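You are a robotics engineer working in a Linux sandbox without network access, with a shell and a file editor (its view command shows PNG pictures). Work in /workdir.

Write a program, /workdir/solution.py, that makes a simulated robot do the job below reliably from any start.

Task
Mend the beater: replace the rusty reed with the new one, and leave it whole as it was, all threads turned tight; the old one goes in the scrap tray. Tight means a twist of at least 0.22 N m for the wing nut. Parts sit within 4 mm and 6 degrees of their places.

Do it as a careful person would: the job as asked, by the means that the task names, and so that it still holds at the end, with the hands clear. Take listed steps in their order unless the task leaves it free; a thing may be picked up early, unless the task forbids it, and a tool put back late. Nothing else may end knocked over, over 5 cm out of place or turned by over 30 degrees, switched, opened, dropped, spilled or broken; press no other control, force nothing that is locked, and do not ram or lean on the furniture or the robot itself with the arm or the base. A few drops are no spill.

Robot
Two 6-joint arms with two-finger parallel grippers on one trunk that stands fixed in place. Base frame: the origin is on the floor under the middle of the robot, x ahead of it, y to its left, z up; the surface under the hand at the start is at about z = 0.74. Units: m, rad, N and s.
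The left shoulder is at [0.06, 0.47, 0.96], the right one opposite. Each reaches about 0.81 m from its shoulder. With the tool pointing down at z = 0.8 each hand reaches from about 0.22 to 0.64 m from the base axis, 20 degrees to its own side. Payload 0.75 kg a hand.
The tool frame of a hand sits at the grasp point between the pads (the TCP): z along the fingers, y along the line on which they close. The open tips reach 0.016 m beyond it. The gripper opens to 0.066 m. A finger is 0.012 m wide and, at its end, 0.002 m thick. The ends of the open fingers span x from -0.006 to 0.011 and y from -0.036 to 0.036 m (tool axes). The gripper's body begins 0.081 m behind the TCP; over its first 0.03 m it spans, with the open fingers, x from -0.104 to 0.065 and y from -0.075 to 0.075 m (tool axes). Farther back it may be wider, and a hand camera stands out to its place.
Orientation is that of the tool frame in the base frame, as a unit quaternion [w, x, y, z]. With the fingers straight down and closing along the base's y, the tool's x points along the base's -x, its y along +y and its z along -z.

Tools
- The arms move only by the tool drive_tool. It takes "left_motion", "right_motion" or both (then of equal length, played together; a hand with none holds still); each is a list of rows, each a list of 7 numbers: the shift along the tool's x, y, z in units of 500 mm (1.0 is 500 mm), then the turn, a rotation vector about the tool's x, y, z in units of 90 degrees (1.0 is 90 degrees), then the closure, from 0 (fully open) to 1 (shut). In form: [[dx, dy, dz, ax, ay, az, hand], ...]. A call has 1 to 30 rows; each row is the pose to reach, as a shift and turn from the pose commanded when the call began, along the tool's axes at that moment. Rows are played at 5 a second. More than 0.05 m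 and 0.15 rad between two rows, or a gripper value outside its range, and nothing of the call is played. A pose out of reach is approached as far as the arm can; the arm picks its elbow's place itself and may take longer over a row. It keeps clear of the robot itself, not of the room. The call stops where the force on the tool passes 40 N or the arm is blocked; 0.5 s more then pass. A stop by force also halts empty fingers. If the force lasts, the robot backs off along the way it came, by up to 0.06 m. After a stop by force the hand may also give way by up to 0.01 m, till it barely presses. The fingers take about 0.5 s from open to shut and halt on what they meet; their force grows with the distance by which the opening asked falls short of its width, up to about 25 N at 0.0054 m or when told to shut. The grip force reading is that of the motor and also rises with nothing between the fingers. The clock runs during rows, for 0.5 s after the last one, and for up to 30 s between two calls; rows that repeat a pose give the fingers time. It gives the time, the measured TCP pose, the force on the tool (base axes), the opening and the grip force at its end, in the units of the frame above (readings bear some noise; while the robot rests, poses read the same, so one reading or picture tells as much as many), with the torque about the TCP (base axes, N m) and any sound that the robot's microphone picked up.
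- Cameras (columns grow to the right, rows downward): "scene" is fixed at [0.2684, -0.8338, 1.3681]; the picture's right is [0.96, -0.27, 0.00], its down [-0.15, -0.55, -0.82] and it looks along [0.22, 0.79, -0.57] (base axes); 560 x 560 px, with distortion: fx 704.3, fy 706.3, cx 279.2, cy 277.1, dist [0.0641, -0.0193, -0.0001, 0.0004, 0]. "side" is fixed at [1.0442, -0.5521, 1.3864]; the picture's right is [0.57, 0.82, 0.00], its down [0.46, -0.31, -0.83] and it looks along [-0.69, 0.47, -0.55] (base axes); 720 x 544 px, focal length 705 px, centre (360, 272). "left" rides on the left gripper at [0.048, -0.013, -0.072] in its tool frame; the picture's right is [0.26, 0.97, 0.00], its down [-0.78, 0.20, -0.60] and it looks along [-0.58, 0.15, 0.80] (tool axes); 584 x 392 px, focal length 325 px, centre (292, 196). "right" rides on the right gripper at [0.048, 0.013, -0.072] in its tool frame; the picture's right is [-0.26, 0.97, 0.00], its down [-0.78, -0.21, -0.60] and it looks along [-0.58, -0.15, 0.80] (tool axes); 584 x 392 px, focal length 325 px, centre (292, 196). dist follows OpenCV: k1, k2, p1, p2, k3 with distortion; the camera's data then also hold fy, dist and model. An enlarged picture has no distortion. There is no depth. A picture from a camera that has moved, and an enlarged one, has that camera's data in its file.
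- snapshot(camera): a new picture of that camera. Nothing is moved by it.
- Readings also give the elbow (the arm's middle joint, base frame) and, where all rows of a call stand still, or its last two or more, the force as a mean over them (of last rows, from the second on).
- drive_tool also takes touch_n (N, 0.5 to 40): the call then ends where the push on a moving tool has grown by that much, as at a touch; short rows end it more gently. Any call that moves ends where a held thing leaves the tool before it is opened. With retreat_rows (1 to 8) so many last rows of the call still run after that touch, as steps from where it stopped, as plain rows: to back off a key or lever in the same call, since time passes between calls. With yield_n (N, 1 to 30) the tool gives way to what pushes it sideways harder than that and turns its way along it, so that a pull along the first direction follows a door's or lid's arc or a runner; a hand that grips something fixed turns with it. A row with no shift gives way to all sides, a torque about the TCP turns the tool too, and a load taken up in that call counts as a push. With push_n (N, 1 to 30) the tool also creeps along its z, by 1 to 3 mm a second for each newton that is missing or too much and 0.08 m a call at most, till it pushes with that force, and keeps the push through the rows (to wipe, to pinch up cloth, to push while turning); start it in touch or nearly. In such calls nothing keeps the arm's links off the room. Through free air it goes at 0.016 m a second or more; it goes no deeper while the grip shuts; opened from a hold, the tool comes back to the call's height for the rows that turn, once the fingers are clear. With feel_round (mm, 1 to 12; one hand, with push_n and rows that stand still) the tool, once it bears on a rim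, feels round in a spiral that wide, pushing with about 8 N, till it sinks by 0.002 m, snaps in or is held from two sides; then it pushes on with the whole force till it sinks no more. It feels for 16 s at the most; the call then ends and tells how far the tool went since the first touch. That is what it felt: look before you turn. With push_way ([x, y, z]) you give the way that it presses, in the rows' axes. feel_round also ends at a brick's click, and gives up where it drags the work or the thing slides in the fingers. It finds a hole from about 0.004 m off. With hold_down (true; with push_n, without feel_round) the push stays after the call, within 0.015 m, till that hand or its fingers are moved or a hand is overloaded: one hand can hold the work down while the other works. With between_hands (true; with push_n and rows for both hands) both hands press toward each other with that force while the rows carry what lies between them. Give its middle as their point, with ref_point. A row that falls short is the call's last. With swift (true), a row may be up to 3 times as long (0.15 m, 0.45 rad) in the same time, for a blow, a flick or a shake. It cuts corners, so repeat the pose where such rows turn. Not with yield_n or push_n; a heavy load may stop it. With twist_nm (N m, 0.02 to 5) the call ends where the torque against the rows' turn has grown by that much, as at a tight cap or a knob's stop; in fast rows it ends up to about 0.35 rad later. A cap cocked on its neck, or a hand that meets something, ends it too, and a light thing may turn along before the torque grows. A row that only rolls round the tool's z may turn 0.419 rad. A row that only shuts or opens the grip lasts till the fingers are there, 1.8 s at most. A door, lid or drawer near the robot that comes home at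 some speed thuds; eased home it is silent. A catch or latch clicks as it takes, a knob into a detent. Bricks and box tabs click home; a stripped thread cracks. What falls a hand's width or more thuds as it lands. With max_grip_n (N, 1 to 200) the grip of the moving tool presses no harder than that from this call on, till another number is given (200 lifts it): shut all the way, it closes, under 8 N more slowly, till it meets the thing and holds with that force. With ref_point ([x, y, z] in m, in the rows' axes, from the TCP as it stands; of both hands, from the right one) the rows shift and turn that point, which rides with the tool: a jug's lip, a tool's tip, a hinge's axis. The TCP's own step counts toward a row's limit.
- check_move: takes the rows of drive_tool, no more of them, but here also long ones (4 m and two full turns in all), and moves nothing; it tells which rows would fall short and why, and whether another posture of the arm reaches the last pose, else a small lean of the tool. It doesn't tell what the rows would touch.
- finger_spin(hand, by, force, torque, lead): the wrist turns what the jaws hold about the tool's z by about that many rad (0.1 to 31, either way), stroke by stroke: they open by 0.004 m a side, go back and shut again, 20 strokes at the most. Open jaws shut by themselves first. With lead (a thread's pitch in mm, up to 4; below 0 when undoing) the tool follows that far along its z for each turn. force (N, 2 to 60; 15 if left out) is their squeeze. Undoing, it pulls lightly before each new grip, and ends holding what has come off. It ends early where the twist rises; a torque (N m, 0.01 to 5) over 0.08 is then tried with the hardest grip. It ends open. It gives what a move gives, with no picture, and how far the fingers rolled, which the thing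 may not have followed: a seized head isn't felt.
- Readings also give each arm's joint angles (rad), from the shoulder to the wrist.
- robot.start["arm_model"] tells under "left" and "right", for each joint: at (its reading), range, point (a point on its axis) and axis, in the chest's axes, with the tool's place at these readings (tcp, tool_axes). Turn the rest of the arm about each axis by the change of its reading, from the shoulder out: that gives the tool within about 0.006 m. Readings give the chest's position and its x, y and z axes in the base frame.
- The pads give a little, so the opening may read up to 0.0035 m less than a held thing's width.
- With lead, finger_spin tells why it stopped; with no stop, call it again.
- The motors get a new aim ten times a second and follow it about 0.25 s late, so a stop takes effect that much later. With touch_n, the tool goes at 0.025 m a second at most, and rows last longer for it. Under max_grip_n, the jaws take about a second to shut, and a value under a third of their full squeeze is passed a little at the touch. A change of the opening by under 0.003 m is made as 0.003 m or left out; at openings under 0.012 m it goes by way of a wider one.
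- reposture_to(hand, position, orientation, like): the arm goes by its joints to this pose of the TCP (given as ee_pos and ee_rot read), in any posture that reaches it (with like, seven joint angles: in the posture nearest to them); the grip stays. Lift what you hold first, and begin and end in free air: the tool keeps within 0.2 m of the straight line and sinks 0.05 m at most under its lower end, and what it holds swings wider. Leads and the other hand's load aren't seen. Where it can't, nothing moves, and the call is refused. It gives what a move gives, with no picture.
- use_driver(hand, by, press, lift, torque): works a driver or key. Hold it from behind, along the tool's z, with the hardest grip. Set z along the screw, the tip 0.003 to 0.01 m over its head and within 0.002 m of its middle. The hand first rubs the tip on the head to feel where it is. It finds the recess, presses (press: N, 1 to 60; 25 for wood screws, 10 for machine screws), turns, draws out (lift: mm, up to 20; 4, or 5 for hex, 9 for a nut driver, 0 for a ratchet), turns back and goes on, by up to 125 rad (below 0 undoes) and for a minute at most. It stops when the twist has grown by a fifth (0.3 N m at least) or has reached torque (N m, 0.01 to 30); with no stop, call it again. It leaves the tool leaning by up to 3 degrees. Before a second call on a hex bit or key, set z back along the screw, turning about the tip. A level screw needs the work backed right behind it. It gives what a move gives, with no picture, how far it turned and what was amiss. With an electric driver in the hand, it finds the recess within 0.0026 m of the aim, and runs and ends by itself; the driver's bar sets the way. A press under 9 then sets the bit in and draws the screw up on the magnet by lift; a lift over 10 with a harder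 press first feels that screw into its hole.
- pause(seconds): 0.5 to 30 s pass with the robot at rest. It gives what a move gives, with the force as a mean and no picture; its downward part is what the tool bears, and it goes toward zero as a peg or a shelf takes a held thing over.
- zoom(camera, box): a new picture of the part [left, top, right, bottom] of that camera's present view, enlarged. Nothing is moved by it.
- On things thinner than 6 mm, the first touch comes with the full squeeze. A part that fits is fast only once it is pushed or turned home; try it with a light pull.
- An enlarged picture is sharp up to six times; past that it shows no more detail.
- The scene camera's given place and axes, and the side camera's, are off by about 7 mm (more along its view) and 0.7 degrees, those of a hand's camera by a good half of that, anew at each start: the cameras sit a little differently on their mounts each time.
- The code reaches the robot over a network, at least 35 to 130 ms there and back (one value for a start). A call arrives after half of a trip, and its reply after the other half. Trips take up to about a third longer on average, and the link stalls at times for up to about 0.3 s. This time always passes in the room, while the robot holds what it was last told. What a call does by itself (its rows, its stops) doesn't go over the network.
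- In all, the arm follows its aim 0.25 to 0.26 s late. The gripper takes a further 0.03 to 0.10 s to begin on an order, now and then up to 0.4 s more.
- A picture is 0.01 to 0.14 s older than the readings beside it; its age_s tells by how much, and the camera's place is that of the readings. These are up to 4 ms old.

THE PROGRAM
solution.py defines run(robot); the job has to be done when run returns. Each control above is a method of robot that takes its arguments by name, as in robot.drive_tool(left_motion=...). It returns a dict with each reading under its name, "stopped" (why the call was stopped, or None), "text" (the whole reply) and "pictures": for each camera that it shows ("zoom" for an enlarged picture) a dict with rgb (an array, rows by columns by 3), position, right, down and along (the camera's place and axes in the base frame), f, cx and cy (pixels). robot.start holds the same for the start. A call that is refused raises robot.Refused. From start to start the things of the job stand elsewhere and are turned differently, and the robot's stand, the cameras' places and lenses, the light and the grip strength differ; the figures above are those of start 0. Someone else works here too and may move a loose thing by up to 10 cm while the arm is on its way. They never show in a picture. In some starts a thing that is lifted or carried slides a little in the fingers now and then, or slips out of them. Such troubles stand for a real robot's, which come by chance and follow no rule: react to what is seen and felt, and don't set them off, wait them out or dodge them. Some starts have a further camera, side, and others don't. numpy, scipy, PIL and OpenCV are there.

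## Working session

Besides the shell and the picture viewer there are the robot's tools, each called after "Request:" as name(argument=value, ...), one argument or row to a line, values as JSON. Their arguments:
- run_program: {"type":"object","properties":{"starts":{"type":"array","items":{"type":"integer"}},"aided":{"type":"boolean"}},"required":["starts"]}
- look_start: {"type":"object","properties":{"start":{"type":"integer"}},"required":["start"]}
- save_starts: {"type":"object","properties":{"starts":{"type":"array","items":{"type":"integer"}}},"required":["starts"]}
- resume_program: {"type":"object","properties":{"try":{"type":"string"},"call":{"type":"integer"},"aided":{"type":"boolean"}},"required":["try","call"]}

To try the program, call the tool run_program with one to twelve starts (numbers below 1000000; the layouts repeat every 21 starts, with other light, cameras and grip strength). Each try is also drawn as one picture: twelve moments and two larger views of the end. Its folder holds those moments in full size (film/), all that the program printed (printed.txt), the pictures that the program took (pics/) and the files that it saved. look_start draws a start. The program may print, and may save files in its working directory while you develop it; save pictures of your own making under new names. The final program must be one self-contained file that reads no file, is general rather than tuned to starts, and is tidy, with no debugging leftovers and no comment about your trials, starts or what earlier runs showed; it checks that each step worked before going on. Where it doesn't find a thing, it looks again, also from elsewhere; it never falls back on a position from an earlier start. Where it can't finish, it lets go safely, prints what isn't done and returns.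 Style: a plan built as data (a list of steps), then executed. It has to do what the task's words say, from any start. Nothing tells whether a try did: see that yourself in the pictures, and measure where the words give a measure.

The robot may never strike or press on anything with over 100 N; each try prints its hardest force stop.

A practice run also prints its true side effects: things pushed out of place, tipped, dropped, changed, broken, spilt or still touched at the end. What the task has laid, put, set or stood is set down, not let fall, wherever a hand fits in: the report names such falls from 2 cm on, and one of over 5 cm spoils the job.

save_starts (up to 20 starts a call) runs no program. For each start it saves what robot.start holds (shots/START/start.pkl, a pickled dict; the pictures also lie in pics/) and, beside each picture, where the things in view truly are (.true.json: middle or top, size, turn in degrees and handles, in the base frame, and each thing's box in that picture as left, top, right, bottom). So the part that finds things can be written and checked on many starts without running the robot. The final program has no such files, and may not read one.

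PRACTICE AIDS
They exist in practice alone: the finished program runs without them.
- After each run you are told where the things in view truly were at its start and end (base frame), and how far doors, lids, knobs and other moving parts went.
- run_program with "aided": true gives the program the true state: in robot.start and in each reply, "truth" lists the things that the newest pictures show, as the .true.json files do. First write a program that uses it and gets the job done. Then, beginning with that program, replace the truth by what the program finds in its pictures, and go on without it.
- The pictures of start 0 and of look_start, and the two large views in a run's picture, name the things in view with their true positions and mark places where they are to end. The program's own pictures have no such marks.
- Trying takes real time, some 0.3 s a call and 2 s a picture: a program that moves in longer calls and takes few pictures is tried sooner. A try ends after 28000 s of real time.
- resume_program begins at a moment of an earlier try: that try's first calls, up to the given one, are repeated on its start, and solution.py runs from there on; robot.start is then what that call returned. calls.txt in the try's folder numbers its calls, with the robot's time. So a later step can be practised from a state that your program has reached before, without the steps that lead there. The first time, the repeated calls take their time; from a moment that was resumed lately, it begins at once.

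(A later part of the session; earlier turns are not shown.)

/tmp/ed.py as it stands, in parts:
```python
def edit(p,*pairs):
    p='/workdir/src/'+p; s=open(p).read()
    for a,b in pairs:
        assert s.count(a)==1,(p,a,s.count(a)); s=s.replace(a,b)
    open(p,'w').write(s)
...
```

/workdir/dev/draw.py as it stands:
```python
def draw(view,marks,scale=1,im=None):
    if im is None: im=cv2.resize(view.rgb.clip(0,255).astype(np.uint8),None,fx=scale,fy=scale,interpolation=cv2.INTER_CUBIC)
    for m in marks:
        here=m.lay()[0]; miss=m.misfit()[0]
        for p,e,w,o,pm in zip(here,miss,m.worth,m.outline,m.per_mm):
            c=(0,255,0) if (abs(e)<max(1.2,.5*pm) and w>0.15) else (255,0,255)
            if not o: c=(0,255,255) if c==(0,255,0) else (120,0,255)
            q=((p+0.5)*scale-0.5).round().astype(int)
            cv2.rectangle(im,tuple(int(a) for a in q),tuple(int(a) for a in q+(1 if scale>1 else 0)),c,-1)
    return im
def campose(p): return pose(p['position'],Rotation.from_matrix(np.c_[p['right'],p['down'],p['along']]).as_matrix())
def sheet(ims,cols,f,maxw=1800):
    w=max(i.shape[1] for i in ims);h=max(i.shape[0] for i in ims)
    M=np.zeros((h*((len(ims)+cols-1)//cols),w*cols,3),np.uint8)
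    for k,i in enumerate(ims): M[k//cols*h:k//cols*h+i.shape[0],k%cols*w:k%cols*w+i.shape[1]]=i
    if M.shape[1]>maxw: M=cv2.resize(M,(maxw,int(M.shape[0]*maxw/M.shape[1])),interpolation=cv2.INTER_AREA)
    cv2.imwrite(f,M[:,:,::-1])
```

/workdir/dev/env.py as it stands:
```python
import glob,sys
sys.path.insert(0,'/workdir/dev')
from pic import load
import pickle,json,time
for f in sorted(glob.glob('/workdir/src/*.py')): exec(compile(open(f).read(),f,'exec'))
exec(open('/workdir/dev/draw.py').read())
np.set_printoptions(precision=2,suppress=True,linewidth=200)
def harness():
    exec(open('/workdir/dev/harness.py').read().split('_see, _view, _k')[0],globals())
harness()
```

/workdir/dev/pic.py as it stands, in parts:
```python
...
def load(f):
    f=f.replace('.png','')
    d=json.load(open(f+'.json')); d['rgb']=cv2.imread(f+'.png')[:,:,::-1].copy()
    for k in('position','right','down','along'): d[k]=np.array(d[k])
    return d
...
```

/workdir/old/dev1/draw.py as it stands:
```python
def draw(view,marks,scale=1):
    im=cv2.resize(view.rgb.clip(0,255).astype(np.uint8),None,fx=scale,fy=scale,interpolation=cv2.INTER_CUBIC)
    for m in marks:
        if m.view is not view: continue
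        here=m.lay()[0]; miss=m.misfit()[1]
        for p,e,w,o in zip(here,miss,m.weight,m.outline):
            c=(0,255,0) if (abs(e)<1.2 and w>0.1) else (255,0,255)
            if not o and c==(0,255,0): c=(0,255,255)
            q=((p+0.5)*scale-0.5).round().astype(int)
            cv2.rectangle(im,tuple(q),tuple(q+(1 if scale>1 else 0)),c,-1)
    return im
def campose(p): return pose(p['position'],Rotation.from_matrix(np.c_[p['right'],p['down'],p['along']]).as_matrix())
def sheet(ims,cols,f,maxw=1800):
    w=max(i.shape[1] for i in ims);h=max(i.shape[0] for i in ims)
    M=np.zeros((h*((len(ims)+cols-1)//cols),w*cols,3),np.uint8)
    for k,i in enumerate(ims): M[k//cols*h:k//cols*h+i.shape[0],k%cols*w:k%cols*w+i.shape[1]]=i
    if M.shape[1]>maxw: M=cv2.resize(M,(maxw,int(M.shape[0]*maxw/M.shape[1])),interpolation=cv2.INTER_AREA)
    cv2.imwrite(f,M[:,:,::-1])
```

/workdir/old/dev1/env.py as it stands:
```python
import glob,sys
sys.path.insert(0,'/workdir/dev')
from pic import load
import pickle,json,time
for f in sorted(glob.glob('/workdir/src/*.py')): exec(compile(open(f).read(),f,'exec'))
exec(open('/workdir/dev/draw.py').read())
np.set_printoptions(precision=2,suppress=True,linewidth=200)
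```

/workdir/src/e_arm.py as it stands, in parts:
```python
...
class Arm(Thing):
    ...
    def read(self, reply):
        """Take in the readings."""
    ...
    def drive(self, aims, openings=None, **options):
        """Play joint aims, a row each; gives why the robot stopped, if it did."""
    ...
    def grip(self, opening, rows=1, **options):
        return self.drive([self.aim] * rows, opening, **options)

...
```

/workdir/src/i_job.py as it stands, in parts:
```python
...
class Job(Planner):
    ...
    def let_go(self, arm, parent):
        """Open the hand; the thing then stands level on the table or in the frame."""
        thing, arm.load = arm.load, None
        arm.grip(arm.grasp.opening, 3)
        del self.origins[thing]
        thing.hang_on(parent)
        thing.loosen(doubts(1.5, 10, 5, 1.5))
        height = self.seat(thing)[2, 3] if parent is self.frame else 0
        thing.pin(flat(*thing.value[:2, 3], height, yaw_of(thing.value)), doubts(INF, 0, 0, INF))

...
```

```bash
cd /workdir; sed -n 30,55p runs/025_start105/trace.txt | cut -c1-400; sed -n 170,182p runs/025_start105/calls.txt | cut -c1-250; cat dev/harness.py; cat dev/lg.py; cat build.py
```

```text
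140 stroke z137.98 j-1.27 T-0.04 w0.0387 
142 stroke z138.47 j-1.27 T-0.10 w0.0387 
148 stroke z138.95 j-1.23 T-0.05 w0.0387 
150 stroke z139.45 j-1.22 T-0.10 w0.0387 
152 stroke z139.95 j-1.23 T-0.07 w0.0387 
157 stroke z140.42 j-1.17 T-0.09 w0.0372 
159 stroke z140.92 j-1.17 T-0.08 w0.0369 
161 stroke z141.42 j-1.18 T-0.07 w0.0372 
168 stroke z141.85 j-1.13 T-0.03 w0.0378 
169 shut_on left left nut w0.0378
171 see_load True w0.0378 [ -0.4   -0.64  18.19   4.94 179.06   1.13]
173 see_load True w0.0378 [ -0.38  -0.61  18.13   4.91 178.92   1.12]
176 STOP drive_tool stopped in row 1 (left hand): the force on the tool passed its limit at 40 N (the readings 
[6] take off the cap call 178 t 469
190 shut_on right cap w0.0335
192 see_load True w0.0335 [   4.85   -0.13   20.17  120.19 -120.27  -13.54]
194 see_load True w0.0335 [   4.7    -0.14   20.14  120.14 -120.2   -13.51]
[7] lay the rusty reed in the tray call 199 t 510
207 shut_on left rusty reed w0.0065
209 see_load True w0.0065 [  15.5     0.39   68.3  -121.07 -121.03   12.82]
[8] set the new reed in the frame call 216 t 553
225 shut_on right new reed w0.0065
227 see_load True w0.0065 [   3.78    0.08   68.54 -127.21 -127.04    0.81]
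230 see_load True w0.0065 [   3.12    0.18   69.75 -127.4  -126.8     0.99]
231 see_load True w0.0065 [   3.25    0.11   68.85 -127.51 -126.82    1.14]
234 see_load True w0.0065 [   3.3     0.2    69.06 -127.78 -126.56    1.18]
170 456.5 s drive_tool
171 456.6 s snapshot
172 463.0 s drive_tool
173 463.1 s snapshot
174 464.7 s drive_tool
175 466.1 s drive_tool
176 466.9 s drive_tool
177 468.9 s drive_tool
178 468.9 s snapshot
179 475.7 s drive_tool
180 478.9 s drive_tool
181 478.9 s snapshot
182 483.0 s drive_tool


# ---- development only
import pickle, io, time, base64, zlib, traceback, os
np.set_printoptions(precision=2, suppress=True, linewidth=200)
class _P(pickle.Pickler):
    def persistent_id(s, o):
        if isinstance(o, type) and globals().get(o.__name__) is o and o.__module__ == Part.__module__: return o.__name__
        if isinstance(o, Rec): return '@robot'
        if isinstance(o, list):
            for n in ('FRAME','CAP','NUT','BLOCK','TRAY','PALM','FURNITURE','NEIGHBOURS'):
                if o is globals()[n]: return n
        if isinstance(o, np.ndarray) and o.ndim == 3 and o.size > 100000: return '@image'
def dumps(o):
    f = io.BytesIO(); _P(f).dump(o); return zlib.compress(f.getvalue())
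def loads(b, robot=None):
    class U(pickle.Unpickler):
        def persistent_load(s, i): return robot if i == '@robot' else None if i == '@image' else globals()[i]
    return U(io.BytesIO(zlib.decompress(b))).load()
class Rec:
    def __init__(s, robot, n=0): s.robot, s.start, s.Refused, s.log, s.n, s.truth = robot, robot.start, robot.Refused, [], n, robot.start.get('truth', [])
    def __getattr__(s, name):
        def f(**k):
            t0 = time.time(); r = getattr(s.robot, name)(**k); s.n += 1; r['real'] = time.time() - t0
            s.truth = r.get('truth', s.truth)
            s.log.append((s.n, name, k, {a: b for a, b in r.items() if a != 'pictures'}))
            if s.n % 20 == 0: s.save()
            if r.get('stopped') or r.get('heard'): open('trace.txt', 'a').write(f"{s.n} STOP {name} {(r['stopped'] or '')[:90]} {r.get('heard') or ''}\n")
            return r
        return f
    def save(s): pickle.dump(s.log, open('log.pkl', 'wb'))
    def true(s, name): return [(np.array(t['centre']) * 1e3, t['yaw'], t['tilt']) for t in s.truth if t['name'] == name]
def mm(p): return np.r_[p[:3, 3] * 1e3, np.degrees(turn_of(p))]
def err(a, b): return gap(a, b) * [1e3, 1e3, 1e3, 57.3, 57.3, 57.3]
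_see, _view, _k = Bench.see, Bench.view, [0]
def _dev_view(s, camera, points=None):
    v = _view(s, camera, points); v.n = s.link.robot.n
    cv2.imwrite(f'v{v.n:04d}.png', v.rgb[:, :, ::-1].astype(np.uint8)); pickle.dump((camera.name, v.focal, v.centre), open(f'v{v.n:04d}.pkl', 'wb')); return v
_sight = sight
_last = [None]
def sight(view, things):
    _last[0] = _sight(view, things); return _last[0]
def _dev_see(s, view, things, *a, **k):
    _k[0] += 1; tag = f'see{getattr(view, "n", 0):04d}_{_k[0]:03d}'; t0 = time.process_time()
    open(tag + '.pkl', 'wb').write(dumps((s, view.camera, things)))
    rel = inv(view.camera.pose) @ things[0].pose; before = things[0].pose; sp = things[0].spread_from(view.camera)
    _last[0] = None; ok = _see(s, view, things, *a, **k); g = _last[0]
    if g is None: open('sees.txt', 'a').write(f'{tag} {view.camera.name[:5]} {things[0].name} too few\n'); return ok
    st = s.belief.state(); s.belief.restore(g.state)
    d = err(view.camera.pose @ rel, things[0].pose)
    cv2.imwrite(tag + '.jpg', draw(view, g.marks)[:, :, ::-1], [1, 92]); s.belief.restore(st)
    open('sees.txt', 'a').write(f'{tag} {view.camera.name[:5]} {"+".join(t.name for t in things)} ok={ok} n={g.count} share={g.share:.2f} surprise={g.surprise:.1f} moved={d} prior={sp * [1e3, 1e3, 1e3, 57.3, 57.3, 57.3]} {time.process_time() - t0:.1f}s\n')
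    return ok
Bench.see, Bench.view = _dev_see, _dev_view
def restored(R):
    b = loads(base64.b64decode(STATE), R); b.link.reply = R.start
    for a in b.arms: a.read(R.start)
    return b
def show(b,arm,tag,target=None,names=('wing nut','loom beater')):
    r=b.link.reply; R=b.link.robot
    print(tag,R.n,'t',r['clock'],'' if target is None else err(target,arm.pose),'w',arm.width,'F',r[arm.name+'_force'],'Tz',r[arm.name+'_torque'][2],*[f'{p.astype(int).tolist()}{y:.0f}/{t}' for n in names for p,y,t in R.true(n)])
def brief():
    import sys
    t, e, tb = sys.exc_info(); return ' > '.join(f'{f.name}:{f.lineno}' for f in traceback.extract_tb(tb)[1:]) + f' {t.__name__}: {e}'
def tr(R,*names):
    return ' '.join(f'{n.split()[-1]}{p.round().astype(int).tolist()}{y:.0f}/{t}' for n in names for p,y,t in R.true(n))
import pickle,sys,numpy as np
np.set_printoptions(precision=1,suppress=True,linewidth=220)
L=pickle.load(open(sys.argv[1]+'/log.pkl','rb')); a=int(sys.argv[2]); z=int(sys.argv[3]) if len(sys.argv)>3 else 9999; names=sys.argv[4:]
for n,name,k,r in L:
    if not a<=n<=z: continue
    if name in('snapshot','zoom'): print(n,name,k['camera']); continue
    s='left' if 'left_motion' in k or k.get('hand')=='left' else 'right'; rows=k.get(s+'_motion',[[0]*7])
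    tr=[f"{np.array(t['centre'])*1e3}{t['yaw']:.0f}/{t['tilt']}" for t in r.get('truth',[]) if t['name'] in names]
    print(n,s[0],f"t{r['clock']:.0f}",len(rows),np.array(rows[-1])*[500,500,500,90,90,90,1],'p',np.array(r[s+'_ee_pos'])*1e3,'F',np.array(r[s+'_force']),'T',r[s+'_torque'],'w',r[s+'_width'],r[s+'_gripper_force'],*tr,'STOP' if r['stopped'] else '', r.get('sound','') or '')
import sys,glob,base64,re,os
src=''.join(open(f).read() for f in sorted(glob.glob('/workdir/src/*.py')))
if len(sys.argv)>1:
    src+=open('/workdir/dev/harness.py').read()+open('/workdir/dev/draw.py').read()
    if len(sys.argv)>2:
        src+='STATE=%r\n'%base64.b64encode(open(sys.argv[2],'rb').read()).decode()
        src+='N0=%s\n'%re.findall(r'_(\d+)\.pkl',sys.argv[2])[0]
    else: src+='STATE=None\nN0=0\n'
    src+='LAST=%s\n'%os.environ.get('LAST','99')
    src+=open('/workdir/dev/'+sys.argv[1]).read()
open('/workdir/solution.py','w').write(src); compile(src,'s','exec'); print(len(src.splitlines()),'lines')
```

```bash
cd /workdir; python dev/lg.py runs/025_start105 168 180 'wing nut' | cut -c1-330; python - <<'E'
import pickle
L=pickle.load(open('runs/025_start105/log.pkl','rb'))
for n,name,k,r in L:
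    if n in(175,176,177): print(n,k if n==176 else '',r['text'][:900]);print()
E
```

```text
168 l t453 11 [   0.     0.     0.    -0.    -0.  -180.     0.5] p [302.7  70.6 899.2] F [ 1.9 -3.3  0.1] T [-0.08, -0.08, -0.03] w 0.0378 32.1 [302.  73. 893.]-81/5 [ 320. -231.  750.]-1/0  
169 l t454 4 [0.  0.  0.  0.  0.  0.  0.6] p [302.6  70.6 899.4] F [ 2.3 -2.   0.7] T [-0.16, -0.06, -0.02] w 0.0378 32.3 [302.  73. 893.]-81/5 [ 320. -231.  750.]-1/0  
170 l t456 7 [ -3.3  -2.2 -34.8   0.5  -0.2   0.3   0.6] p [301.7  71.3 929.6] F [ 0.  -1.3 -4.8] T [-0.21, -0.2, 0.0] w 0.0378 32.2 [301.  73. 923.]-82/5 [ 320. -231.  750.]-1/0  
171 snapshot left
172 l t463 14 [  0.3 111.4 152.6  -4.5   2.5 -34.1   0.6] p [305.8 169.5 788.6] F [-0.1 -0.6  2.7] T [0.22, 0.09, -0.06] w 0.0378 32.7 [306. 172. 782.]-47/3 [ 320. -231.  750.]-1/0  
173 snapshot left
174 l t465 5 [ 0.5  0.8 25.7 -0.4  0.1  0.2  0.6] p [304.9 170.5 763.2] F [-0.4  0.2  2.7] T [0.16, 0.15, -0.03] w 0.0378 32.4 [305. 173. 757.]-47/3 [ 320. -231.  750.]-1/0  
175 l t466 4 [ 0.3 -1.2  7.6  0.3  0.1  0.2  0.6] p [305.2 170.1 756.6] F [-1.9  2.9 12.1] T [0.3, 0.18, -0.05] w 0.0378 32.5 [305. 173. 751.]-47/3 [ 320. -231.  750.]-1/0  
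176 l t467 3 [0.  0.  0.  0.  0.  0.  0.2] p [304.2 171.1 756.4] F [ 1.9 -2.2 -1.8] T [0.05, 0.15, 0.05] w 0.0474 0.0 [306. 172. 750.]-47/0 [ 320. -231.  750.]-1/0 STOP 
177 l t469 7 [ -1.9  -3.7 -67.1   0.9  -0.4  -0.4   0.2] p [305.4 171.8 814.8] F [-0.7 -1.5 -6.2] T [-0.17, -0.19, -0.05] w 0.0533 0.1 [306. 172. 750.]-47/0 [ 320. -231.  750.]-1/0  
178 snapshot left
179 l t476 19 [-128.7  167.9 -287.8    3.8   -8.3   90.6    0.2] p [ 301.2  382.7 1105.1] F [ 1.4 -1.2 -3.9] T [0.0, -0.25, 0.03] w 0.0533 0.1 [306. 172. 750.]-47/0 [ 320. -231.  750.]-1/0  
180 r t479 13 [-265.8  174.7  199.3  -12.    -3.6  -59.4    0.2] p [347.5 -48.2 946. ] F [-6.2 -8.2 -1.9] T [0.03, -0.11, 0.03] w 0.0533 0.0 [306. 172. 750.]-47/0 [ 320. -231.  750.]-1/0  
175  clock: 466.1
left_ee_pos: [0.3052, 0.1701, 0.7566]
left_ee_rot: [0.002, -0.325, 0.946, 0.003]
left_force: [-1.9, 2.9, 12.1]
left_torque: [0.3, 0.18, -0.05]
left_width: 0.0378
left_gripper_force: 32.5
left_joint angles: [0.888, 0.52, 0.0, 1.948, -0.005, 0.677, 1.553]
left_elbow: [0.1871, 0.3142, 1.1909]
right_ee_pos: [0.2961, -0.3824, 1.1071]
right_ee_rot: [0.073, -0.429, 0.9, 0.025]
right_force: [-0.3, -0.1, -0.4]
right_torque: [0.01, -0.01, -0.03]
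right_width: 0.0533
right_gripper_force: 0.0
right_joint angles: [0.3, -0.435, 0.0, 1.847, 0.07, 1.592, -0.583]
right_elbow: [-0.0089, -0.4911, 1.2571]
left joints allow a turn about the tool's z of: [4.538, -1.396]
chest position: [-0.0, -0.0, 0.9599]
chest axes: [[1.0, 0.0, 0.0002], [0.0, 1.0, 0.0], [-0.0002, 0.0, 1.0]]

176 {'left_motion': [[0.0, 0.0, 0.0, 0.0, 0.0, 0.0, 0.19696969696969702], [0.0, 0.0, 0.0, 0.0, 0.0, 0.0, 0.19696969696969702], [0.0, 0.0, 0.0, 0.0, 0.0, 0.0, 0.19696969696969702]]} clock: 466.9
left_ee_pos: [0.3042, 0.1711, 0.7564]
left_ee_rot: [-0.001, -0.326, 0.945, 0.003]
left_force: [1.9, -2.2, -1.8]
left_mean force: [-3.14, 4.03, 13.17]
left_torque: [0.05, 0.15, 0.05]
left_width: 0.0474
left_gripper_force: 0.0
left_joint angles: [0.887, 0.518, 0.0, 1.95, 0.0, 0.679, 1.55]
left_elbow: [0.187, 0.315, 1.1912]
right_ee_pos: [0.2961, -0.3824, 1.1071]
right_ee_rot: [0.073, -0.429, 0.9, 0.025]
right_force: [0.0, -0.2, 0.3]
right_mean force: [0.53, 0.11, 0.27]
right_torque: [0.02, -0.01, 0.01]
right_width: 0.0533
right_gripper_force: 0.0
right_joint angles: [0.3, -0.435, 0.0, 1.847, 0.07, 1.592, -0.583]
right_elbow: [-0.0089, -0.4911, 1.2571]
left joints allow a turn about the tool's z of: [4.538, -1.396]
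chest position: [0.0002, -0.0001, 0.9599]
chest axes: [[1.0, 0.0, -0.0001], [0.0, 1.0, 0.0001], [0.0001, -0.0001, 1.0]]
stops so far: 1, the hardest at 40 N
stopped 

177  clock: 468.9
left_ee_pos: [0.3054, 0.1718, 0.8148]
left_ee_rot: [0.002, -0.327, 0.945, 0.005]
left_force: [-0.7, -1.5, -6.2]
left_torque: [-0.17, -0.19, -0.05]
left_width: 0.0533
left_gripper_force: 0.1
left_joint angles: [0.885, 0.379, 0.0, 1.932, -0.009, 0.84, 1.557]
left_elbow: [0.1652, 0.341, 1.2171]
right_ee_pos: [0.2961, -0.3824, 1.1071]
right_ee_rot: [0.073, -0.429, 0.9, 0.025]
right_force: [-0.4, 0.6, -0.4]
right_torque: [0.0, -0.02, -0.02]
right_width: 0.0533
right_gripper_force: 0.0
right_joint angles: [0.3, -0.435, 0.0, 1.847, 0.07, 1.592, -0.583]
right_elbow: [-0.0089, -0.4911, 1.2571]
left joints allow a turn about the tool's z of: [4.538, -1.396]
chest position: [0.0001, -0.0, 0.9599]
chest axes: [[1.0, 0.0, 0.0], [0.0, 1.0, 0.0], [0.0, 0.0, 1.0]]
stops so far: 1, the hardest at 40 N
```

```bash
cd /workdir; ls runs/022_start100 | grep -v -E '^(see|v0)' | head -40; cat runs/022_start100/printed.txt | head -20; python dev/lg.py runs/022_start100 172 186 'reed cap' | cut -c1-260; echo; python dev/lg.py runs/021_start7 296 310 'reed cap' | cut -c1-260; cat dev/slips.py; ls runs
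```

```text
calls.txt
film
film.png
log.pkl
pics
printed.txt
solution.py
state0_0.pkl
state1_24.pkl
state2_30.pkl
state3_36.pkl
state4_57.pkl
state5_110.pkl
state6_170.pkl
stateE_247.pkl
stateR_179.pkl
stateR_191.pkl
stateR_209.pkl
stateR_228.pkl
trace.txt
Trying to take off the cap: the right arm was stopped: stopped in row 10 (right hand): the held thing left the tool; the commanded pose is now the measured one.
Trying to take off the cap: the beater is not where it was.
Trying to take off the cap: the beater is not where it was.
Trying to take off the cap: the beater is not where it was.
Trying to take off the cap: the beater is not where it was.
FAILED 6
172 r t402 11 [-271.4  165.1  191.4  -10.1  -10.5  -40.4    0.2] p [355.9 -57.5 946. ] F [-7.1 -6.9 -1.1] T [-0.24, 0.1, 0.07] w 0.0531 0.1 [355. -55. 863.]-90/0  
173 snapshot right
174 r t404 5 [16.4  5.5 55.1 -0.3 -0.1  0.2  0.2] p [357.3 -53.3 893. ] F [1.2 1.2 3.6] T [-0.19, 0.11, 0.07] w 0.056 0.0 [355. -55. 863.]-90/0  
175 snapshot right
176 r t406 6 [ 8.3  3.4 22.8  0.  -0.3 -0.2  0.2] p [354.9 -54.5 867.5] F [1.3 1.2 3.4] T [-0.22, 0.11, 0.11] w 0.056 0.2 [355. -55. 863.]-90/0  
177 snapshot right
178 r t410 4 [0.  0.  0.  0.  0.  0.  0.7] p [353.9 -54.2 866.8] F [0.5 0.8 6.2] T [-0.26, 0.07, 0.03] w 0.0336 29.2 [355. -54. 863.]-90/0  
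179 r t413 10 [-22.4  -5.  -62.    1.4  -1.2   0.1   0.7] p [353.  -55.1 915.2] F [-0.5 -0.1 -0.6] T [-0.11, 0.01, 0.02] w 0.022 0.1 [353. -55. 887.]-89/6 STOP 
180 l t414 3 [0.  0.  0.  0.  0.  0.  0.2] p [ 298.6  381.7 1104.1] F [-0.4  0.6 -1.1] T [0.02, -0.13, -0.04] w 0.056 0.0 [353. -55. 887.]-89/6  
181 r t415 3 [0.  0.  0.  0.  0.  0.  0.3] p [353.3 -55.6 915.1] F [-4.  -3.  -0.9] T [0.19, -0.13, -0.03] w 0.047 0.0 [353. -55. 887.]-89/6  
182 r t417 7 [-21.   -3.5 -64.9   0.8  -0.4   0.    0.3] p [354.  -55.8 970.7] F [ 1.1  1.2 -4.8] T [0.23, -0.1, -0.06] w 0.047 0.1 [353. -55. 887.]-89/6  
183 r t422 18 [ 24.  137.7 -70.2  28.5 -15.7  59.1   0.3] p [ 216.2 -105.4 1033.4] F [1.4 8.7 2. ] T [-0.2, 0.09, -0.14] w 0.047 0.1 [353. -55. 887.]-89/6  
184 zoom right
185 r t431 20 [ -11.6 -146.4   59.7  -26.1   21.5  -59.8    0.3] p [ 322.  -216.2  997.7] F [-4.  -3.6 -3. ] T [0.08, -0.25, -0.04] w 0.047 0.2 [353. -55. 887.]-89/6  
186 zoom right

296 snapshot left
297 l t632 2 [-0.4  2.  -0.  -0.6 -0.1 -0.4  0.2] p [274.8  26.3 756.8] F [ 1.3 -2.2  1.5] T [0.19, 0.16, 0.04] w 0.0559 0.0 [276.  38. 752.]-90/0  
298 l t633 2 [ 0.   0.   0.  -0.  -0.  -0.2  0.2] p [274.9  26.3 756.6] F [ 1.3 -2.9  1.2] T [0.17, 0.16, 0.07] w 0.0559 0.0 [276.  38. 752.]-90/0  
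299 l t634 2 [ -3.5   2.3 -14.8  -0.5  -1.   -0.2   0.2] p [274.3  28.5 757.6] F [ 2.6 -5.8 -4.7] T [0.08, 0.07, 0.03] w 0.0559 0.2 [276.  38. 752.]-90/0  
300 l t635 2 [-3.3  0.  -0.  -0.  -0.9  0.5  0.2] p [274.7  24.9 759.2] F [ 2.9 -6.8 -3.9] T [0.22, 0.03, -0.02] w 0.0559 0.1 [276.  38. 752.]-90/0  
301 l t636 2 [ 2.8  0.2 -0.  -0.1  0.8  0.3  0.2] p [274.1  26.3 759.4] F [ 1.1 -3.2 -4.1] T [-0.18, -0.06, 0.06] w 0.0559 0.1 [276.  38. 752.]-90/0  
302 l t637 4 [0.  0.  0.  0.  0.  0.  0.7] p [274.6  26.5 759.7] F [ 2.9 -8.6  0.3] T [0.13, 0.12, 0.05] w 0.0336 30.1 [276.  39. 752.]-90/0  
303 l t640 10 [ -3.7   5.1 -53.1  -0.7  -0.4  -0.3   0.7] p [275.4  27.6 806.7] F [-0.1 -1.4 -7.3] T [-0.22, -0.05, 0.0] w 0.0336 30.0 [276.  39. 799.]-90/0  
304 snapshot left
305 l t644 20 [  5.5 111.6 -89.2   1.1   1.9  -0.3   0.7] p [ 358.9   35.8 1011.4] F [ 4.  -4.5  2. ] T [0.23, 0.05, 0.0] w 0.0219 0.0 [296.  31. 752.]-97/180 STOP 
306 l t645 3 [0.  0.  0.  0.  0.  0.  0.3] p [ 358.5   36.3 1011.4] F [-2.8  4.5 -2.5] T [-0.2, -0.08, -0.02] w 0.0467 0.1 [296.  31. 752.]-97/180  
307 r t646 3 [0.  0.  0.  0.  0.  0.  0.2] p [ 296.1 -372.5 1107.9] F [-2.2 -0.5 -2.4] T [0.13, -0.18, -0.01] w 0.0559 0.0 [296.  31. 752.]-97/180  
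308 zoom scene
309 l t650 12 [345.5 -54.2 -96.6  -3.8  -5.3 -40.4   0.3] p [ 302.8  384.5 1103.5] F [ 4.7 -1.5  3.3] T [0.07, 0.21, 0.02] w 0.0467 0.2 [296.  31. 752.]-97/180  
310 r t657 30 [-266.   262.9  342.   -17.2   14.9  149.4    0.2] p [299.   51.9 833.2] F [2.3 2.4 3.1] T [-0.21, 0.06, 0.03] w 0.0559 0.0 [296.  31. 752.]-97/180  
# in-hand jumps and things that moved by themselves
import pickle,sys,numpy as np
from scipy.spatial.transform import Rotation as Ro
np.set_printoptions(precision=0,suppress=True,linewidth=220)
N=('wing nut','new reed','rusty reed','reed cap')
for d in sys.argv[1:]:
    L=pickle.load(open(d+'/log.pkl','rb')); out=[]; last={}; g=0
    for n,name,k,r in L:
        if name!='drive_tool': continue
        s='left' if 'left_motion' in k else 'right'; rows=np.array(k[s+'_motion']); g=max(g,r[s+'_gripper_force'])
        held=r[s+'_gripper_force']>5 and 'twist_nm' not in k
        p=np.array(r[s+'_ee_pos']); w,x,y,z=r[s+'_ee_rot']; R=Ro.from_quat([x,y,z,w]).as_matrix()
        c=[t for t in r.get('truth',[]) if t['name'] in N and (s not in last or t['name']==last[s][0])]
        if not c or not(held or (r['stopped'] and s in last)) or abs(rows[-1,6]-.5303)<.001: last.pop(s,None); continue
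        t=min(c,key=lambda t:np.linalg.norm(np.array(t['centre'])-p)); o=R.T@(np.array(t['centre'])-p)*1e3
        if s in last and (abs(o[2]-last[s][1][2])>3.5 or abs(r[s+'_width']-last[s][2])>.0009 or abs(o[0]-last[s][1][0])>6):
            out.append(f"{n}{s[0]} {t['name'][-6:]} z{last[s][3]*1e3:.0f}-{p[2]*1e3:.0f} d{o-last[s][1]} w{last[s][2]*1e3:.0f}>{r[s+'_width']*1e3:.0f} tilt{t['tilt']}")
        last[s]=(t['name'],o,r[s+'_width'],p[2])
    print(d[5:],f'grip{g:.0f}','; '.join(out[:7]))
003_start0
004_start18
005_start18
005_start6
006_start18
007_start18
008_start1
008_start10
008_start19
008_start6
009_start1
009_start10
009_start19
009_start6
010_start1
010_start19
010_start6
011_start6
012_start6
013_start6
014_start6
015_start19
015_start6
016_start6
017_start6
018_start6
019_start6
020_start0
020_start14
020_start18
020_start2
020_start3
020_start4
020_start7
020_start9
021_start1
021_start14
021_start19
021_start2
021_start4
021_start6
021_start7
021_start9
022_start100
022_start101
022_start102
022_start104
022_start105
022_start108
022_start110
022_start113
022_start115
022_start116
022_start117
022_start118
023_start101
023_start104
023_start105
023_start110
023_start113
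023_start116
023_start117
023_start118
025_start105
```

```bash
cd /workdir; python dev/slips.py runs/02[0-5]_* runs/010_start19 runs/009_start19 2>&1 | cut -c1-420
```

```text
020_start0 grip26 206l y reed z935-853 d[2. 4. 5.] w7>7 tilt19
020_start14 grip33 195r ed cap z921-790 d[ 0. -2.  5.] w34>34 tilt1; 215l y reed z838-940 d[-34.  -4.  12.] w8>7 tilt32; 218l y reed z1013-906 d[-31.  -5. -19.] w8>4 tilt66
020_start18 grip34 334r ng nut z906-899 d[-1. -0. -4.] w38>36 tilt13; 359r ng nut z900-894 d[-3. -2. -1.] w35>28 tilt64
020_start2 grip26 204l y reed z856-824 d[ 6. -0.  0.] w8>8 tilt10
020_start3 grip30 211l y reed z945-983 d[11.  3. -0.] w7>7 tilt14
020_start4 grip32 176l ng nut z928-788 d[11.  1. -1.] w38>38 tilt3; 216l y reed z949-853 d[-5. -7. -4.] w8>8 tilt19; 253r w reed z912-874 d[-9.  1. -4.] w7>6 tilt22; 256r w reed z874-858 d[  6.  -1. -14.] w6>4 tilt21
020_start7 grip30 
020_start9 grip25 
021_start1 grip34 
021_start14 grip34 163l ng nut z926-921 d[10. -2.  1.] w37>37 tilt2; 200l y reed z943-858 d[-8.  2.  5.] w9>9 tilt8; 218r w reed z856-945 d[7. 2. 1.] w6>6 tilt0
021_start19 grip34 216l y reed z934-854 d[15. -0.  5.] w7>7 tilt8; 234r w reed z858-942 d[-8. -4.  2.] w7>7 tilt1; 247r w reed z919-923 d[ 1.  1. -6.] w7>5 tilt1
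021_start2 grip25 
021_start4 grip32 201l y reed z947-944 d[-11.   3.  -3.] w8>7 tilt19
021_start6 grip34 197l y reed z940-851 d[ 2. -1. -6.] w7>5 tilt18; 215r w reed z856-941 d[-1.  2. -4.] w7>7 tilt0
021_start7 grip31 111r ng nut z931-933 d[-11.  -2.   0.] w39>39 tilt1; 173l ng nut z928-812 d[ 7. -5. -0.] w39>39 tilt1; 207l y reed z940-1016 d[10. -3.  1.] w7>7 tilt13; 305l ed cap z807-1011 d[-15. -75. 249.] w34>22 tilt180
021_start9 grip25 
022_start100 grip29 179r ed cap z867-915 d[ 7.  2. 23.] w34>22 tilt6
022_start101 grip0 
022_start102 grip34 217r w reed z858-944 d[-2.  0. -9.] w7>5 tilt2
022_start104 grip30 
022_start105 grip34 310r w reed z907-875 d[-6. -3. -7.] w6>6 tilt18
022_start108 grip34 214l y reed z937-992 d[10.  3. -1.] w6>6 tilt11; 351r ng nut z898-896 d[ 0.  0. -2.] w38>37 tilt0
022_start110 grip0 
022_start113 grip0 
022_start115 grip34 218l y reed z949-860 d[-16. -15.  -4.] w7>7 tilt9; 235r w reed z857-938 d[ 2.  4. -4.] w7>7 tilt1; 471l ng nut z788-931 d[9. 8. 1.] w37>37 tilt1
022_start116 grip0 
022_start117 grip31 
022_start118 grip34 167l ng nut z927-790 d[-7.  8. -1.] w38>38 tilt1; 205l y reed z938-854 d[ 8. -1. -3.] w7>7 tilt7; 222r w reed z857-944 d[-6.  2.  0.] w7>7 tilt0
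023_start101 grip0 
023_start104 grip0 
023_start105 grip0 
023_start110 grip0 
023_start113 grip0 
023_start116 grip0 
023_start117 grip0 
023_start118 grip0 
025_start105 grip34 108r ng nut z929-932 d[ 3.  0. -1.] w38>37 tilt2; 176l ng nut z757-756 d[-0. -3.  1.] w38>47 tilt0
010_start19 grip33 184l ed cap z916-924 d[   8. -142.  743.] w34>25 tilt87
009_start19 grip29 
```

View /workdir/runs/021_start7/film.png

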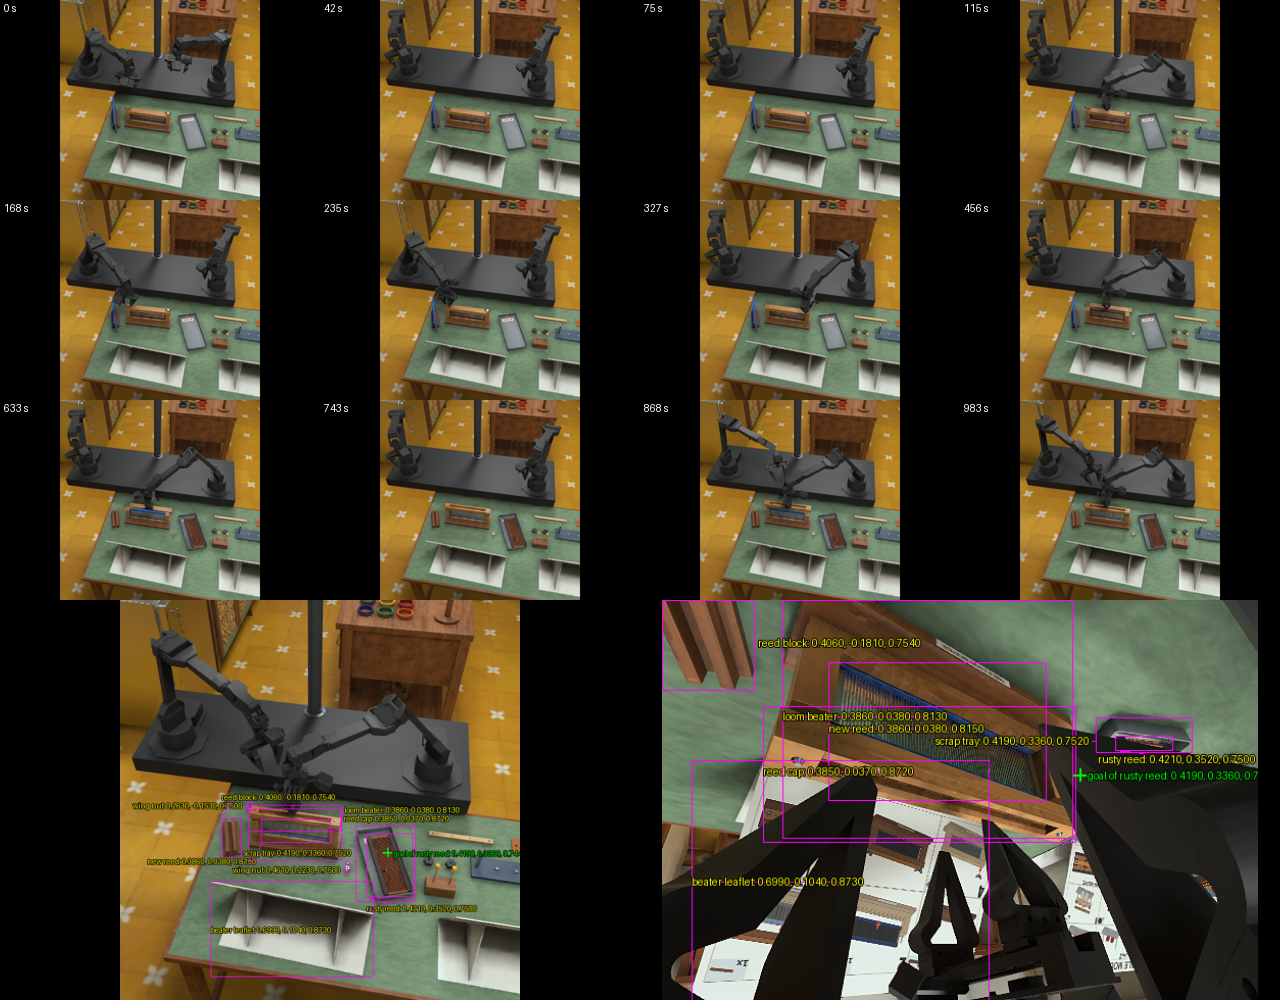

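```bash
cd /workdir; python - <<'E'
import pickle,numpy as np
np.set_printoptions(precision=0,suppress=True,linewidth=200)
for d,ns in (('021_start7',(305,)),('010_start19',(182,183,184)),('022_start100',(179,))):
    L=pickle.load(open(f'runs/{d}/log.pkl','rb'))
    for n,name,k,r in L:
        if n in ns and name=='drive_tool':
            s='left' if 'left_motion' in k else 'right'
            rows=np.array(k[s+'_motion'])
            print(d,n,r['clock'],r['stopped'],len(rows),r[s+'_ee_pos'],[l for l in r['text'].split('\n') if 'hear' in l or 'sound' in l or 'thud' in l], [(t['centre'],t['yaw'],t['tilt']) for t in r.get('truth',[]) if t['name']=='reed cap'])
            print((rows[:,:3]*500).T)
E
ls runs/021_start7 | grep state; ls runs/022_start100/pics | tail -8; cat dev/seen.py
```

```text
021_start7 305 643.7 stopped in row 10 (left hand): the held thing left the tool; the commanded pose is now the measured one 20 [0.3589, 0.0358, 1.0114] ['heard: thud'] [([0.296, 0.031, 0.752], -97.0, 180)]
[[  -4.   -8.  -10.  -10.  -10.   -8.   -5.   -0.    6.   12.   21.   30.   21.   16.   10.    8.    5.    4.    6.    6.]
 [  13.   24.   36.   46.   56.   65.   74.   81.   88.   93.   98.  101.  107.  110.  114.  115.  116.  114.  112.  112.]
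 [ -17.  -36.  -55.  -75.  -96. -117. -138. -159. -180. -201. -222. -243. -214. -199. -183. -157. -134. -112.  -89.  -89.]]
010_start19 182 417.4 None 10 [0.3743, 0.0052, 0.9164] [] [([0.368, 0.0, 0.91], -90.0, 0)]
[[ -3.  -4.  -5.  -5.  -6.  -7.  -7.  -8.  -9.  -9.]
 [  3.   3.   3.   4.   4.   4.   4.   5.   5.   5.]
 [-10. -15. -21. -26. -32. -37. -43. -48. -54. -54.]]
010_start19 184 420.8 stopped in row 5 (left hand): the held thing left the tool; the commanded pose is now the measured one 12 [0.285, 0.0063, 0.9237] ['heard: thud, thud'] [([0.173, -0.092, 0.174], -110.0, 87)]
[[  -0.   -2.   -2.   -1.    2.    8.   12.   15.   19.   22.   26.   26.]
 [ -22.  -43.  -63.  -84. -105. -108. -110. -112. -114. -116. -118. -118.]
 [   3.    0.   -2.   -4.   -6.   29.   51.   73.   95.  117.  139.  139.]]
022_start100 179 412.8 stopped in row 10 (right hand): the held thing left the tool; the commanded pose is now the measured one 10 [0.353, -0.0551, 0.9152] [] [([0.353, -0.055, 0.887], -89.0, 6)]
[[-10. -11. -13. -15. -16. -18. -19. -21. -22. -22.]
 [ -4.  -4.  -4.  -4.  -4.  -4.  -5.  -5.  -5.  -5.]
 [-19. -25. -30. -35. -41. -46. -51. -57. -62. -62.]]
state0_0.pkl
state1_25.pkl
state2_31.pkl
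state3_37.pkl
state4_53.pkl
state5_118.pkl
state6_180.pkl
state7_196.pkl
state8_215.pkl
state9_289.pkl
stateE_476.pkl
stateR_305.pkl
stateR_355.pkl
stateR_390.pkl
stateR_438.pkl
stateR_50.pkl
284_right.json
284_right.png
286_left.json
286_left.png
289_right.json
289_right.png
292_left.json
292_left.png
exec(open('/workdir/dev/env.py').read())
import os
def seen(tag):
    "bench, view and things of a recorded look: '020_start9/see0243_102'"
    f=glob.glob(f'/workdir/runs/{tag}*.pkl')[0]; b,cam,things=loads(open(f,'rb').read()); d,n=os.path.dirname(f),os.path.basename(f)[3:7]
    v=View.__new__(View); v.camera=cam; _,v.focal,v.centre=pickle.load(open(f'{d}/v{n}.pkl','rb'))
    v.rgb=cv2.imread(f'{d}/v{n}.png')[:,:,::-1].astype(np.float32); v.size=np.array(v.rgb.shape[1::-1]); v.blurred={}
    return b,v,things
def shown(b,v,g,scale=1):
    st=b.belief.state(); b.belief.restore(g.state); im=draw(v,g.marks,scale); b.belief.restore(st); return im
def moved(b,v,g,t):
    st=b.belief.state(); rel=inv(v.camera.pose)@t.pose; b.belief.restore(g.state); d=err(v.camera.pose@rel,t.pose); b.belief.restore(st); return d
def raw2(d,n,state):
    d='/workdir/runs/'+d; b=loads(open(glob.glob(f'{d}/{state}*.pkl')[0],'rb').read()); name,focal,centre=pickle.load(open(f'{d}/v{n:04d}.pkl','rb'))
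    L={i:r for i,t,k,r in pickle.load(open(d+'/log.pkl','rb'))}; r=L[max(i for i in L if i<=n and 'left_ee_pos' in L[i])]
    for a in b.arms: a.read(r)
    b.truth={t['name']:t for t in L[n].get('truth',r.get('truth',[]))}
    cam=[t for t in b.belief.things if t.name==name][0]
    return b,View(dict(f=focal[0],fy=focal[1],cx=centre[0]+.5,cy=centre[1]+.5,rgb=cv2.imread(f'{d}/v{n:04d}.png')[:,:,::-1]),cam)
def state(d,tag):
    return loads(open(sorted(glob.glob(f'/workdir/runs/{d}/state{tag}*.pkl'))[0],'rb').read())
def plan_view(b,extra=(),k=1200):
    "top view: x up, y left"
    im=np.zeros((int(.6*k),int(1.1*k),3),np.uint8); px=lambda p:np.c_[(.55-p[:,1])*k,(.7-p[:,0])*k].astype(np.int32)
    for p in px(b.mat.cells[b.mat.bare>0]): cv2.circle(im,tuple(map(int,p)),4,(30,80,30),-1)
    S=[(s,(255,255,255)) for t in b.belief.things if t.name not in ROBOT_PARTS for s in t.solids()]+[(s,(90,90,255)) for s in b.keep_out+[(FURNITURE[1:],b.table.pose)]]+[(s,(255,200,0)) for s in extra]
    for (shape,where),c in S:
        for part in shape: cv2.polylines(im,[cv2.convexHull(px(at(where,part.corners)))],True,c,1)
    return im
```

```bash
cd /workdir; cat /tmp/ed.py; python - <<'E'
exec(open('/tmp/ed.py').read())
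edit('i_job.py',('''        """Open the hand; the thing then stands level on the table or in the frame."""
        thing, arm.load = arm.load, None
        arm.grip(arm.grasp.opening, 3)
''','''        """Stop pressing and open the hand; the thing then stands level on the table or in the frame."""
        thing, arm.load = arm.load, None
        arm.drive([arm.joints - arm.offset] * 4, [arm.opening] + [arm.grasp.opening] * 3)
'''))
E
python build.py go.py
```

```text
def edit(p,*pairs):
    p='/workdir/src/'+p; s=open(p).read()
    for a,b in pairs:
        assert s.count(a)==1,(p,a,s.count(a)); s=s.replace(a,b)
    open(p,'w').write(s)
def between(p,a,b,new):
    p='/workdir/src/'+p; s=open(p).read(); i=s.index(a); j=s.index(b,i) if b else len(s)
    open(p,'w').write(s[:i]+new+s[j:])
2111 lines
```

Request:
run_program(
  starts=[117],
  aided=true,
)

```text
start 117: the program ran to its end; ended at 1351 s after 564 calls; force stops 0; side effects: none; picture: runs/026_start117/film.png
truly, at the start (base frame, m): new reed middle [0.441, -0.158, 0.795], turned -5.0 degrees; reed cap middle [0.46, 0.045, 0.863], turned -90.0 degrees; wing nut middle [0.46, 0.174, 0.885], turned -90.0 degrees; wing nut middle [0.46, -0.084, 0.885], turned -90.0 degrees; rusty reed middle [0.46, 0.045, 0.815], turned -90.0 degrees; scrap top [0.484, 0.319, 0.744], turned -88.0 degrees; reed block middle [0.441, -0.158, 0.754], turned -95.0 degrees; loom beater middle [0.46, 0.045, 0.813], turned -90.0 degrees; scrap tray middle [0.484, 0.319, 0.752], turned -88.0 degrees; beater leaflet middle [0.699, 0.01, 0.873], turned -92.0 degrees; wick pin middle [0.541, 0.491, 0.811], turned -90.0 degrees; star knob middle [0.44, 0.48, 0.75], turned -90.0 degrees
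truly, at the end (base frame, m): new reed middle [0.465, 0.051, 0.815], turned -90.0 degrees; reed cap middle [0.465, 0.05, 0.863], turned -90.0 degrees; wing nut middle [0.463, 0.179, 0.885], turned -118.0 degrees; wing nut middle [0.465, -0.079, 0.885], turned -118.0 degrees; rusty reed middle [0.489, 0.306, 0.75], turned 2.0 degrees; scrap top [0.484, 0.319, 0.744], turned -88.0 degrees; wick pin middle [0.541, 0.491, 0.811], turned -90.0 degrees; wick pin middle [0.541, 0.539, 0.811], turned -90.0 degrees; star knob middle [0.44, 0.48, 0.75], turned -90.0 degrees; wick bar middle [0.32, 0.585, 0.746], turned -90.0 degrees; scrap tray middle [0.484, 0.319, 0.752], turned -88.0 degrees; star knob middle [0.44, 0.55, 0.75], turned -90.0 degrees; reed block middle [0.44, -0.159, 0.754], turned -95.0 degrees; pin block middle [0.54, 0.515, 0.762], turned -90.0 degrees
Trying to set the new reed in the frame: the new reed does not sit in its place.
DONE
```

```bash
cd /workdir; grep -n -A45 '^\[8\]' runs/026_start117/trace.txt | cut -c1-200; grep -c . runs/026_start117/sees.txt
```

```text
51:[8] set the new reed in the frame call 222 t 589
52-230 shut_on right new reed w0.0066
53-232 see_load True w0.0066 [  20.38   -1.08   65.63  117.58 -117.43  -19.7 ]
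54-235 see_load True w0.0066 [  21.06   -0.99   67.3   117.65 -117.82  -19.25]
55-236 see_load True w0.0066 [  21.13   -1.43   65.71  117.48 -117.76  -20.04]
56-239 see_load True w0.0066 [  19.71   -1.48   66.57  117.52 -118.48  -19.28]
57-240 see_load True w0.0066 [  20.04   -1.59   66.39  117.57 -118.47  -19.34]
58-243 see_load True w0.0066 [  19.91   -1.69   66.57  117.51 -118.7   -19.33]
59-244 see_load True w0.0066 [  19.86   -1.68   66.52  117.54 -118.64  -19.27]
60-244 align [0.14 0.59 1.46 1.05 0.59 0.7 ]
61-247 see_load True w0.0066 [  19.93   -1.61   66.54  117.54 -118.46  -19.28]
62-248 see_load True w0.0066 [  19.84   -1.7    66.51  117.6  -118.48  -19.33]
63-251 see_load True w0.0066 [  20.13   -1.52   66.2   117.58 -117.98  -19.47]
64-252 see_load True w0.0066 [  20.15   -1.59   66.21  117.67 -117.98  -19.61]
65-257 see_load True w0.0066 [  20.11   -1.54   66.3   117.58 -118.03  -19.5 ]
66-258 see_load True w0.0066 [  20.17   -1.5    66.23  117.66 -117.97  -19.59]
67-261 see_load True w0.0066 [  20.13   -1.41   66.08  117.72 -117.83  -19.45]
68-262 see_load True w0.0066 [  20.14   -1.52   66.07  117.77 -117.88  -19.6 ]
69-262 align [-0.03  0.28  1.76 -0.19  0.28  0.43]
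70-264 see_load True w0.0066 [  20.13   -1.5    65.99  117.87 -117.79  -19.54]
71-265 see_load True w0.0066 [  20.13   -1.47   65.93  117.89 -117.78  -19.57]
72-267 see_load True w0.0066 [  20.32   -1.5    65.84  117.86 -117.66  -19.81]
73-268 see_load True w0.0066 [  20.39   -1.47   65.8   117.91 -117.58  -19.78]
74-273 see_load True w0.0066 [  20.46   -1.4    65.8   117.69 -117.57  -19.78]
75-274 see_load True w0.0066 [  20.44   -1.6    65.78  117.76 -117.65  -20.03]
76-274 align [-1.22  1.34  1.31 -0.41  1.34 -0.16]
77-276 see_load True w0.0066 [  20.24   -1.68   65.79  118.08 -117.5   -20.15]
78-277 see_load True w0.0066 [  20.28   -1.65   65.79  118.12 -117.41  -20.12]
79-282 TROUBLE ('the new reed does not sit in its place',) <module>>run>carry_out>fit_reed>fit
80-299 shut_on left new reed w0.0073
81-301 see_load True w0.0073 [   4.03    0.16   72.79 -127.15 -127.31   -0.5 ]
82-304 see_load True w0.0073 [  8.56   2.13  71.41 127.23 126.95  -2.25]
83-305 see_load True w0.0073 [  8.65   3.58  71.74 126.86 126.28  -3.37]
84-308 see_load True w0.0073 [  8.62   3.62  71.77 126.81 126.22  -3.37]
85-309 see_load True w0.0073 [  8.69   3.82  71.81 126.49 126.33  -3.48]
86-313 see_load True w0.0073 [  8.53   3.97  71.85 126.26 126.33  -3.5 ]
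87-314 see_load True w0.0073 [  8.57   3.93  71.89 126.17 126.45  -3.45]
88-314 align [ 0.27 -0.06  0.67 -0.46 -0.05 -0.2 ]
89-321 see_load True w0.0073 [  8.59   4.05  71.82 126.16 126.44  -3.67]
90-322 see_load True w0.0073 [  8.6    4.02  71.87 126.12 126.5   -3.63]
91-325 see_load True w0.0073 [  8.59   4.09  71.7  126.28 126.36  -3.87]
92-326 see_load True w0.0073 [  8.46   4.03  71.54 126.23 126.43  -3.87]
93-330 see_load True w0.0073 [  8.55   4.16  71.31 126.31 126.25  -4.07]
94-331 see_load True w0.0073 [  8.49   4.05  71.19 126.3  126.32  -4.02]
95-331 align [-0.58 -0.21 -0.13 -0.74 -0.21 -0.24]
96-333 see_load True w0.0073 [  8.24   3.89  71.29 126.42 126.13  -3.76]
282
```

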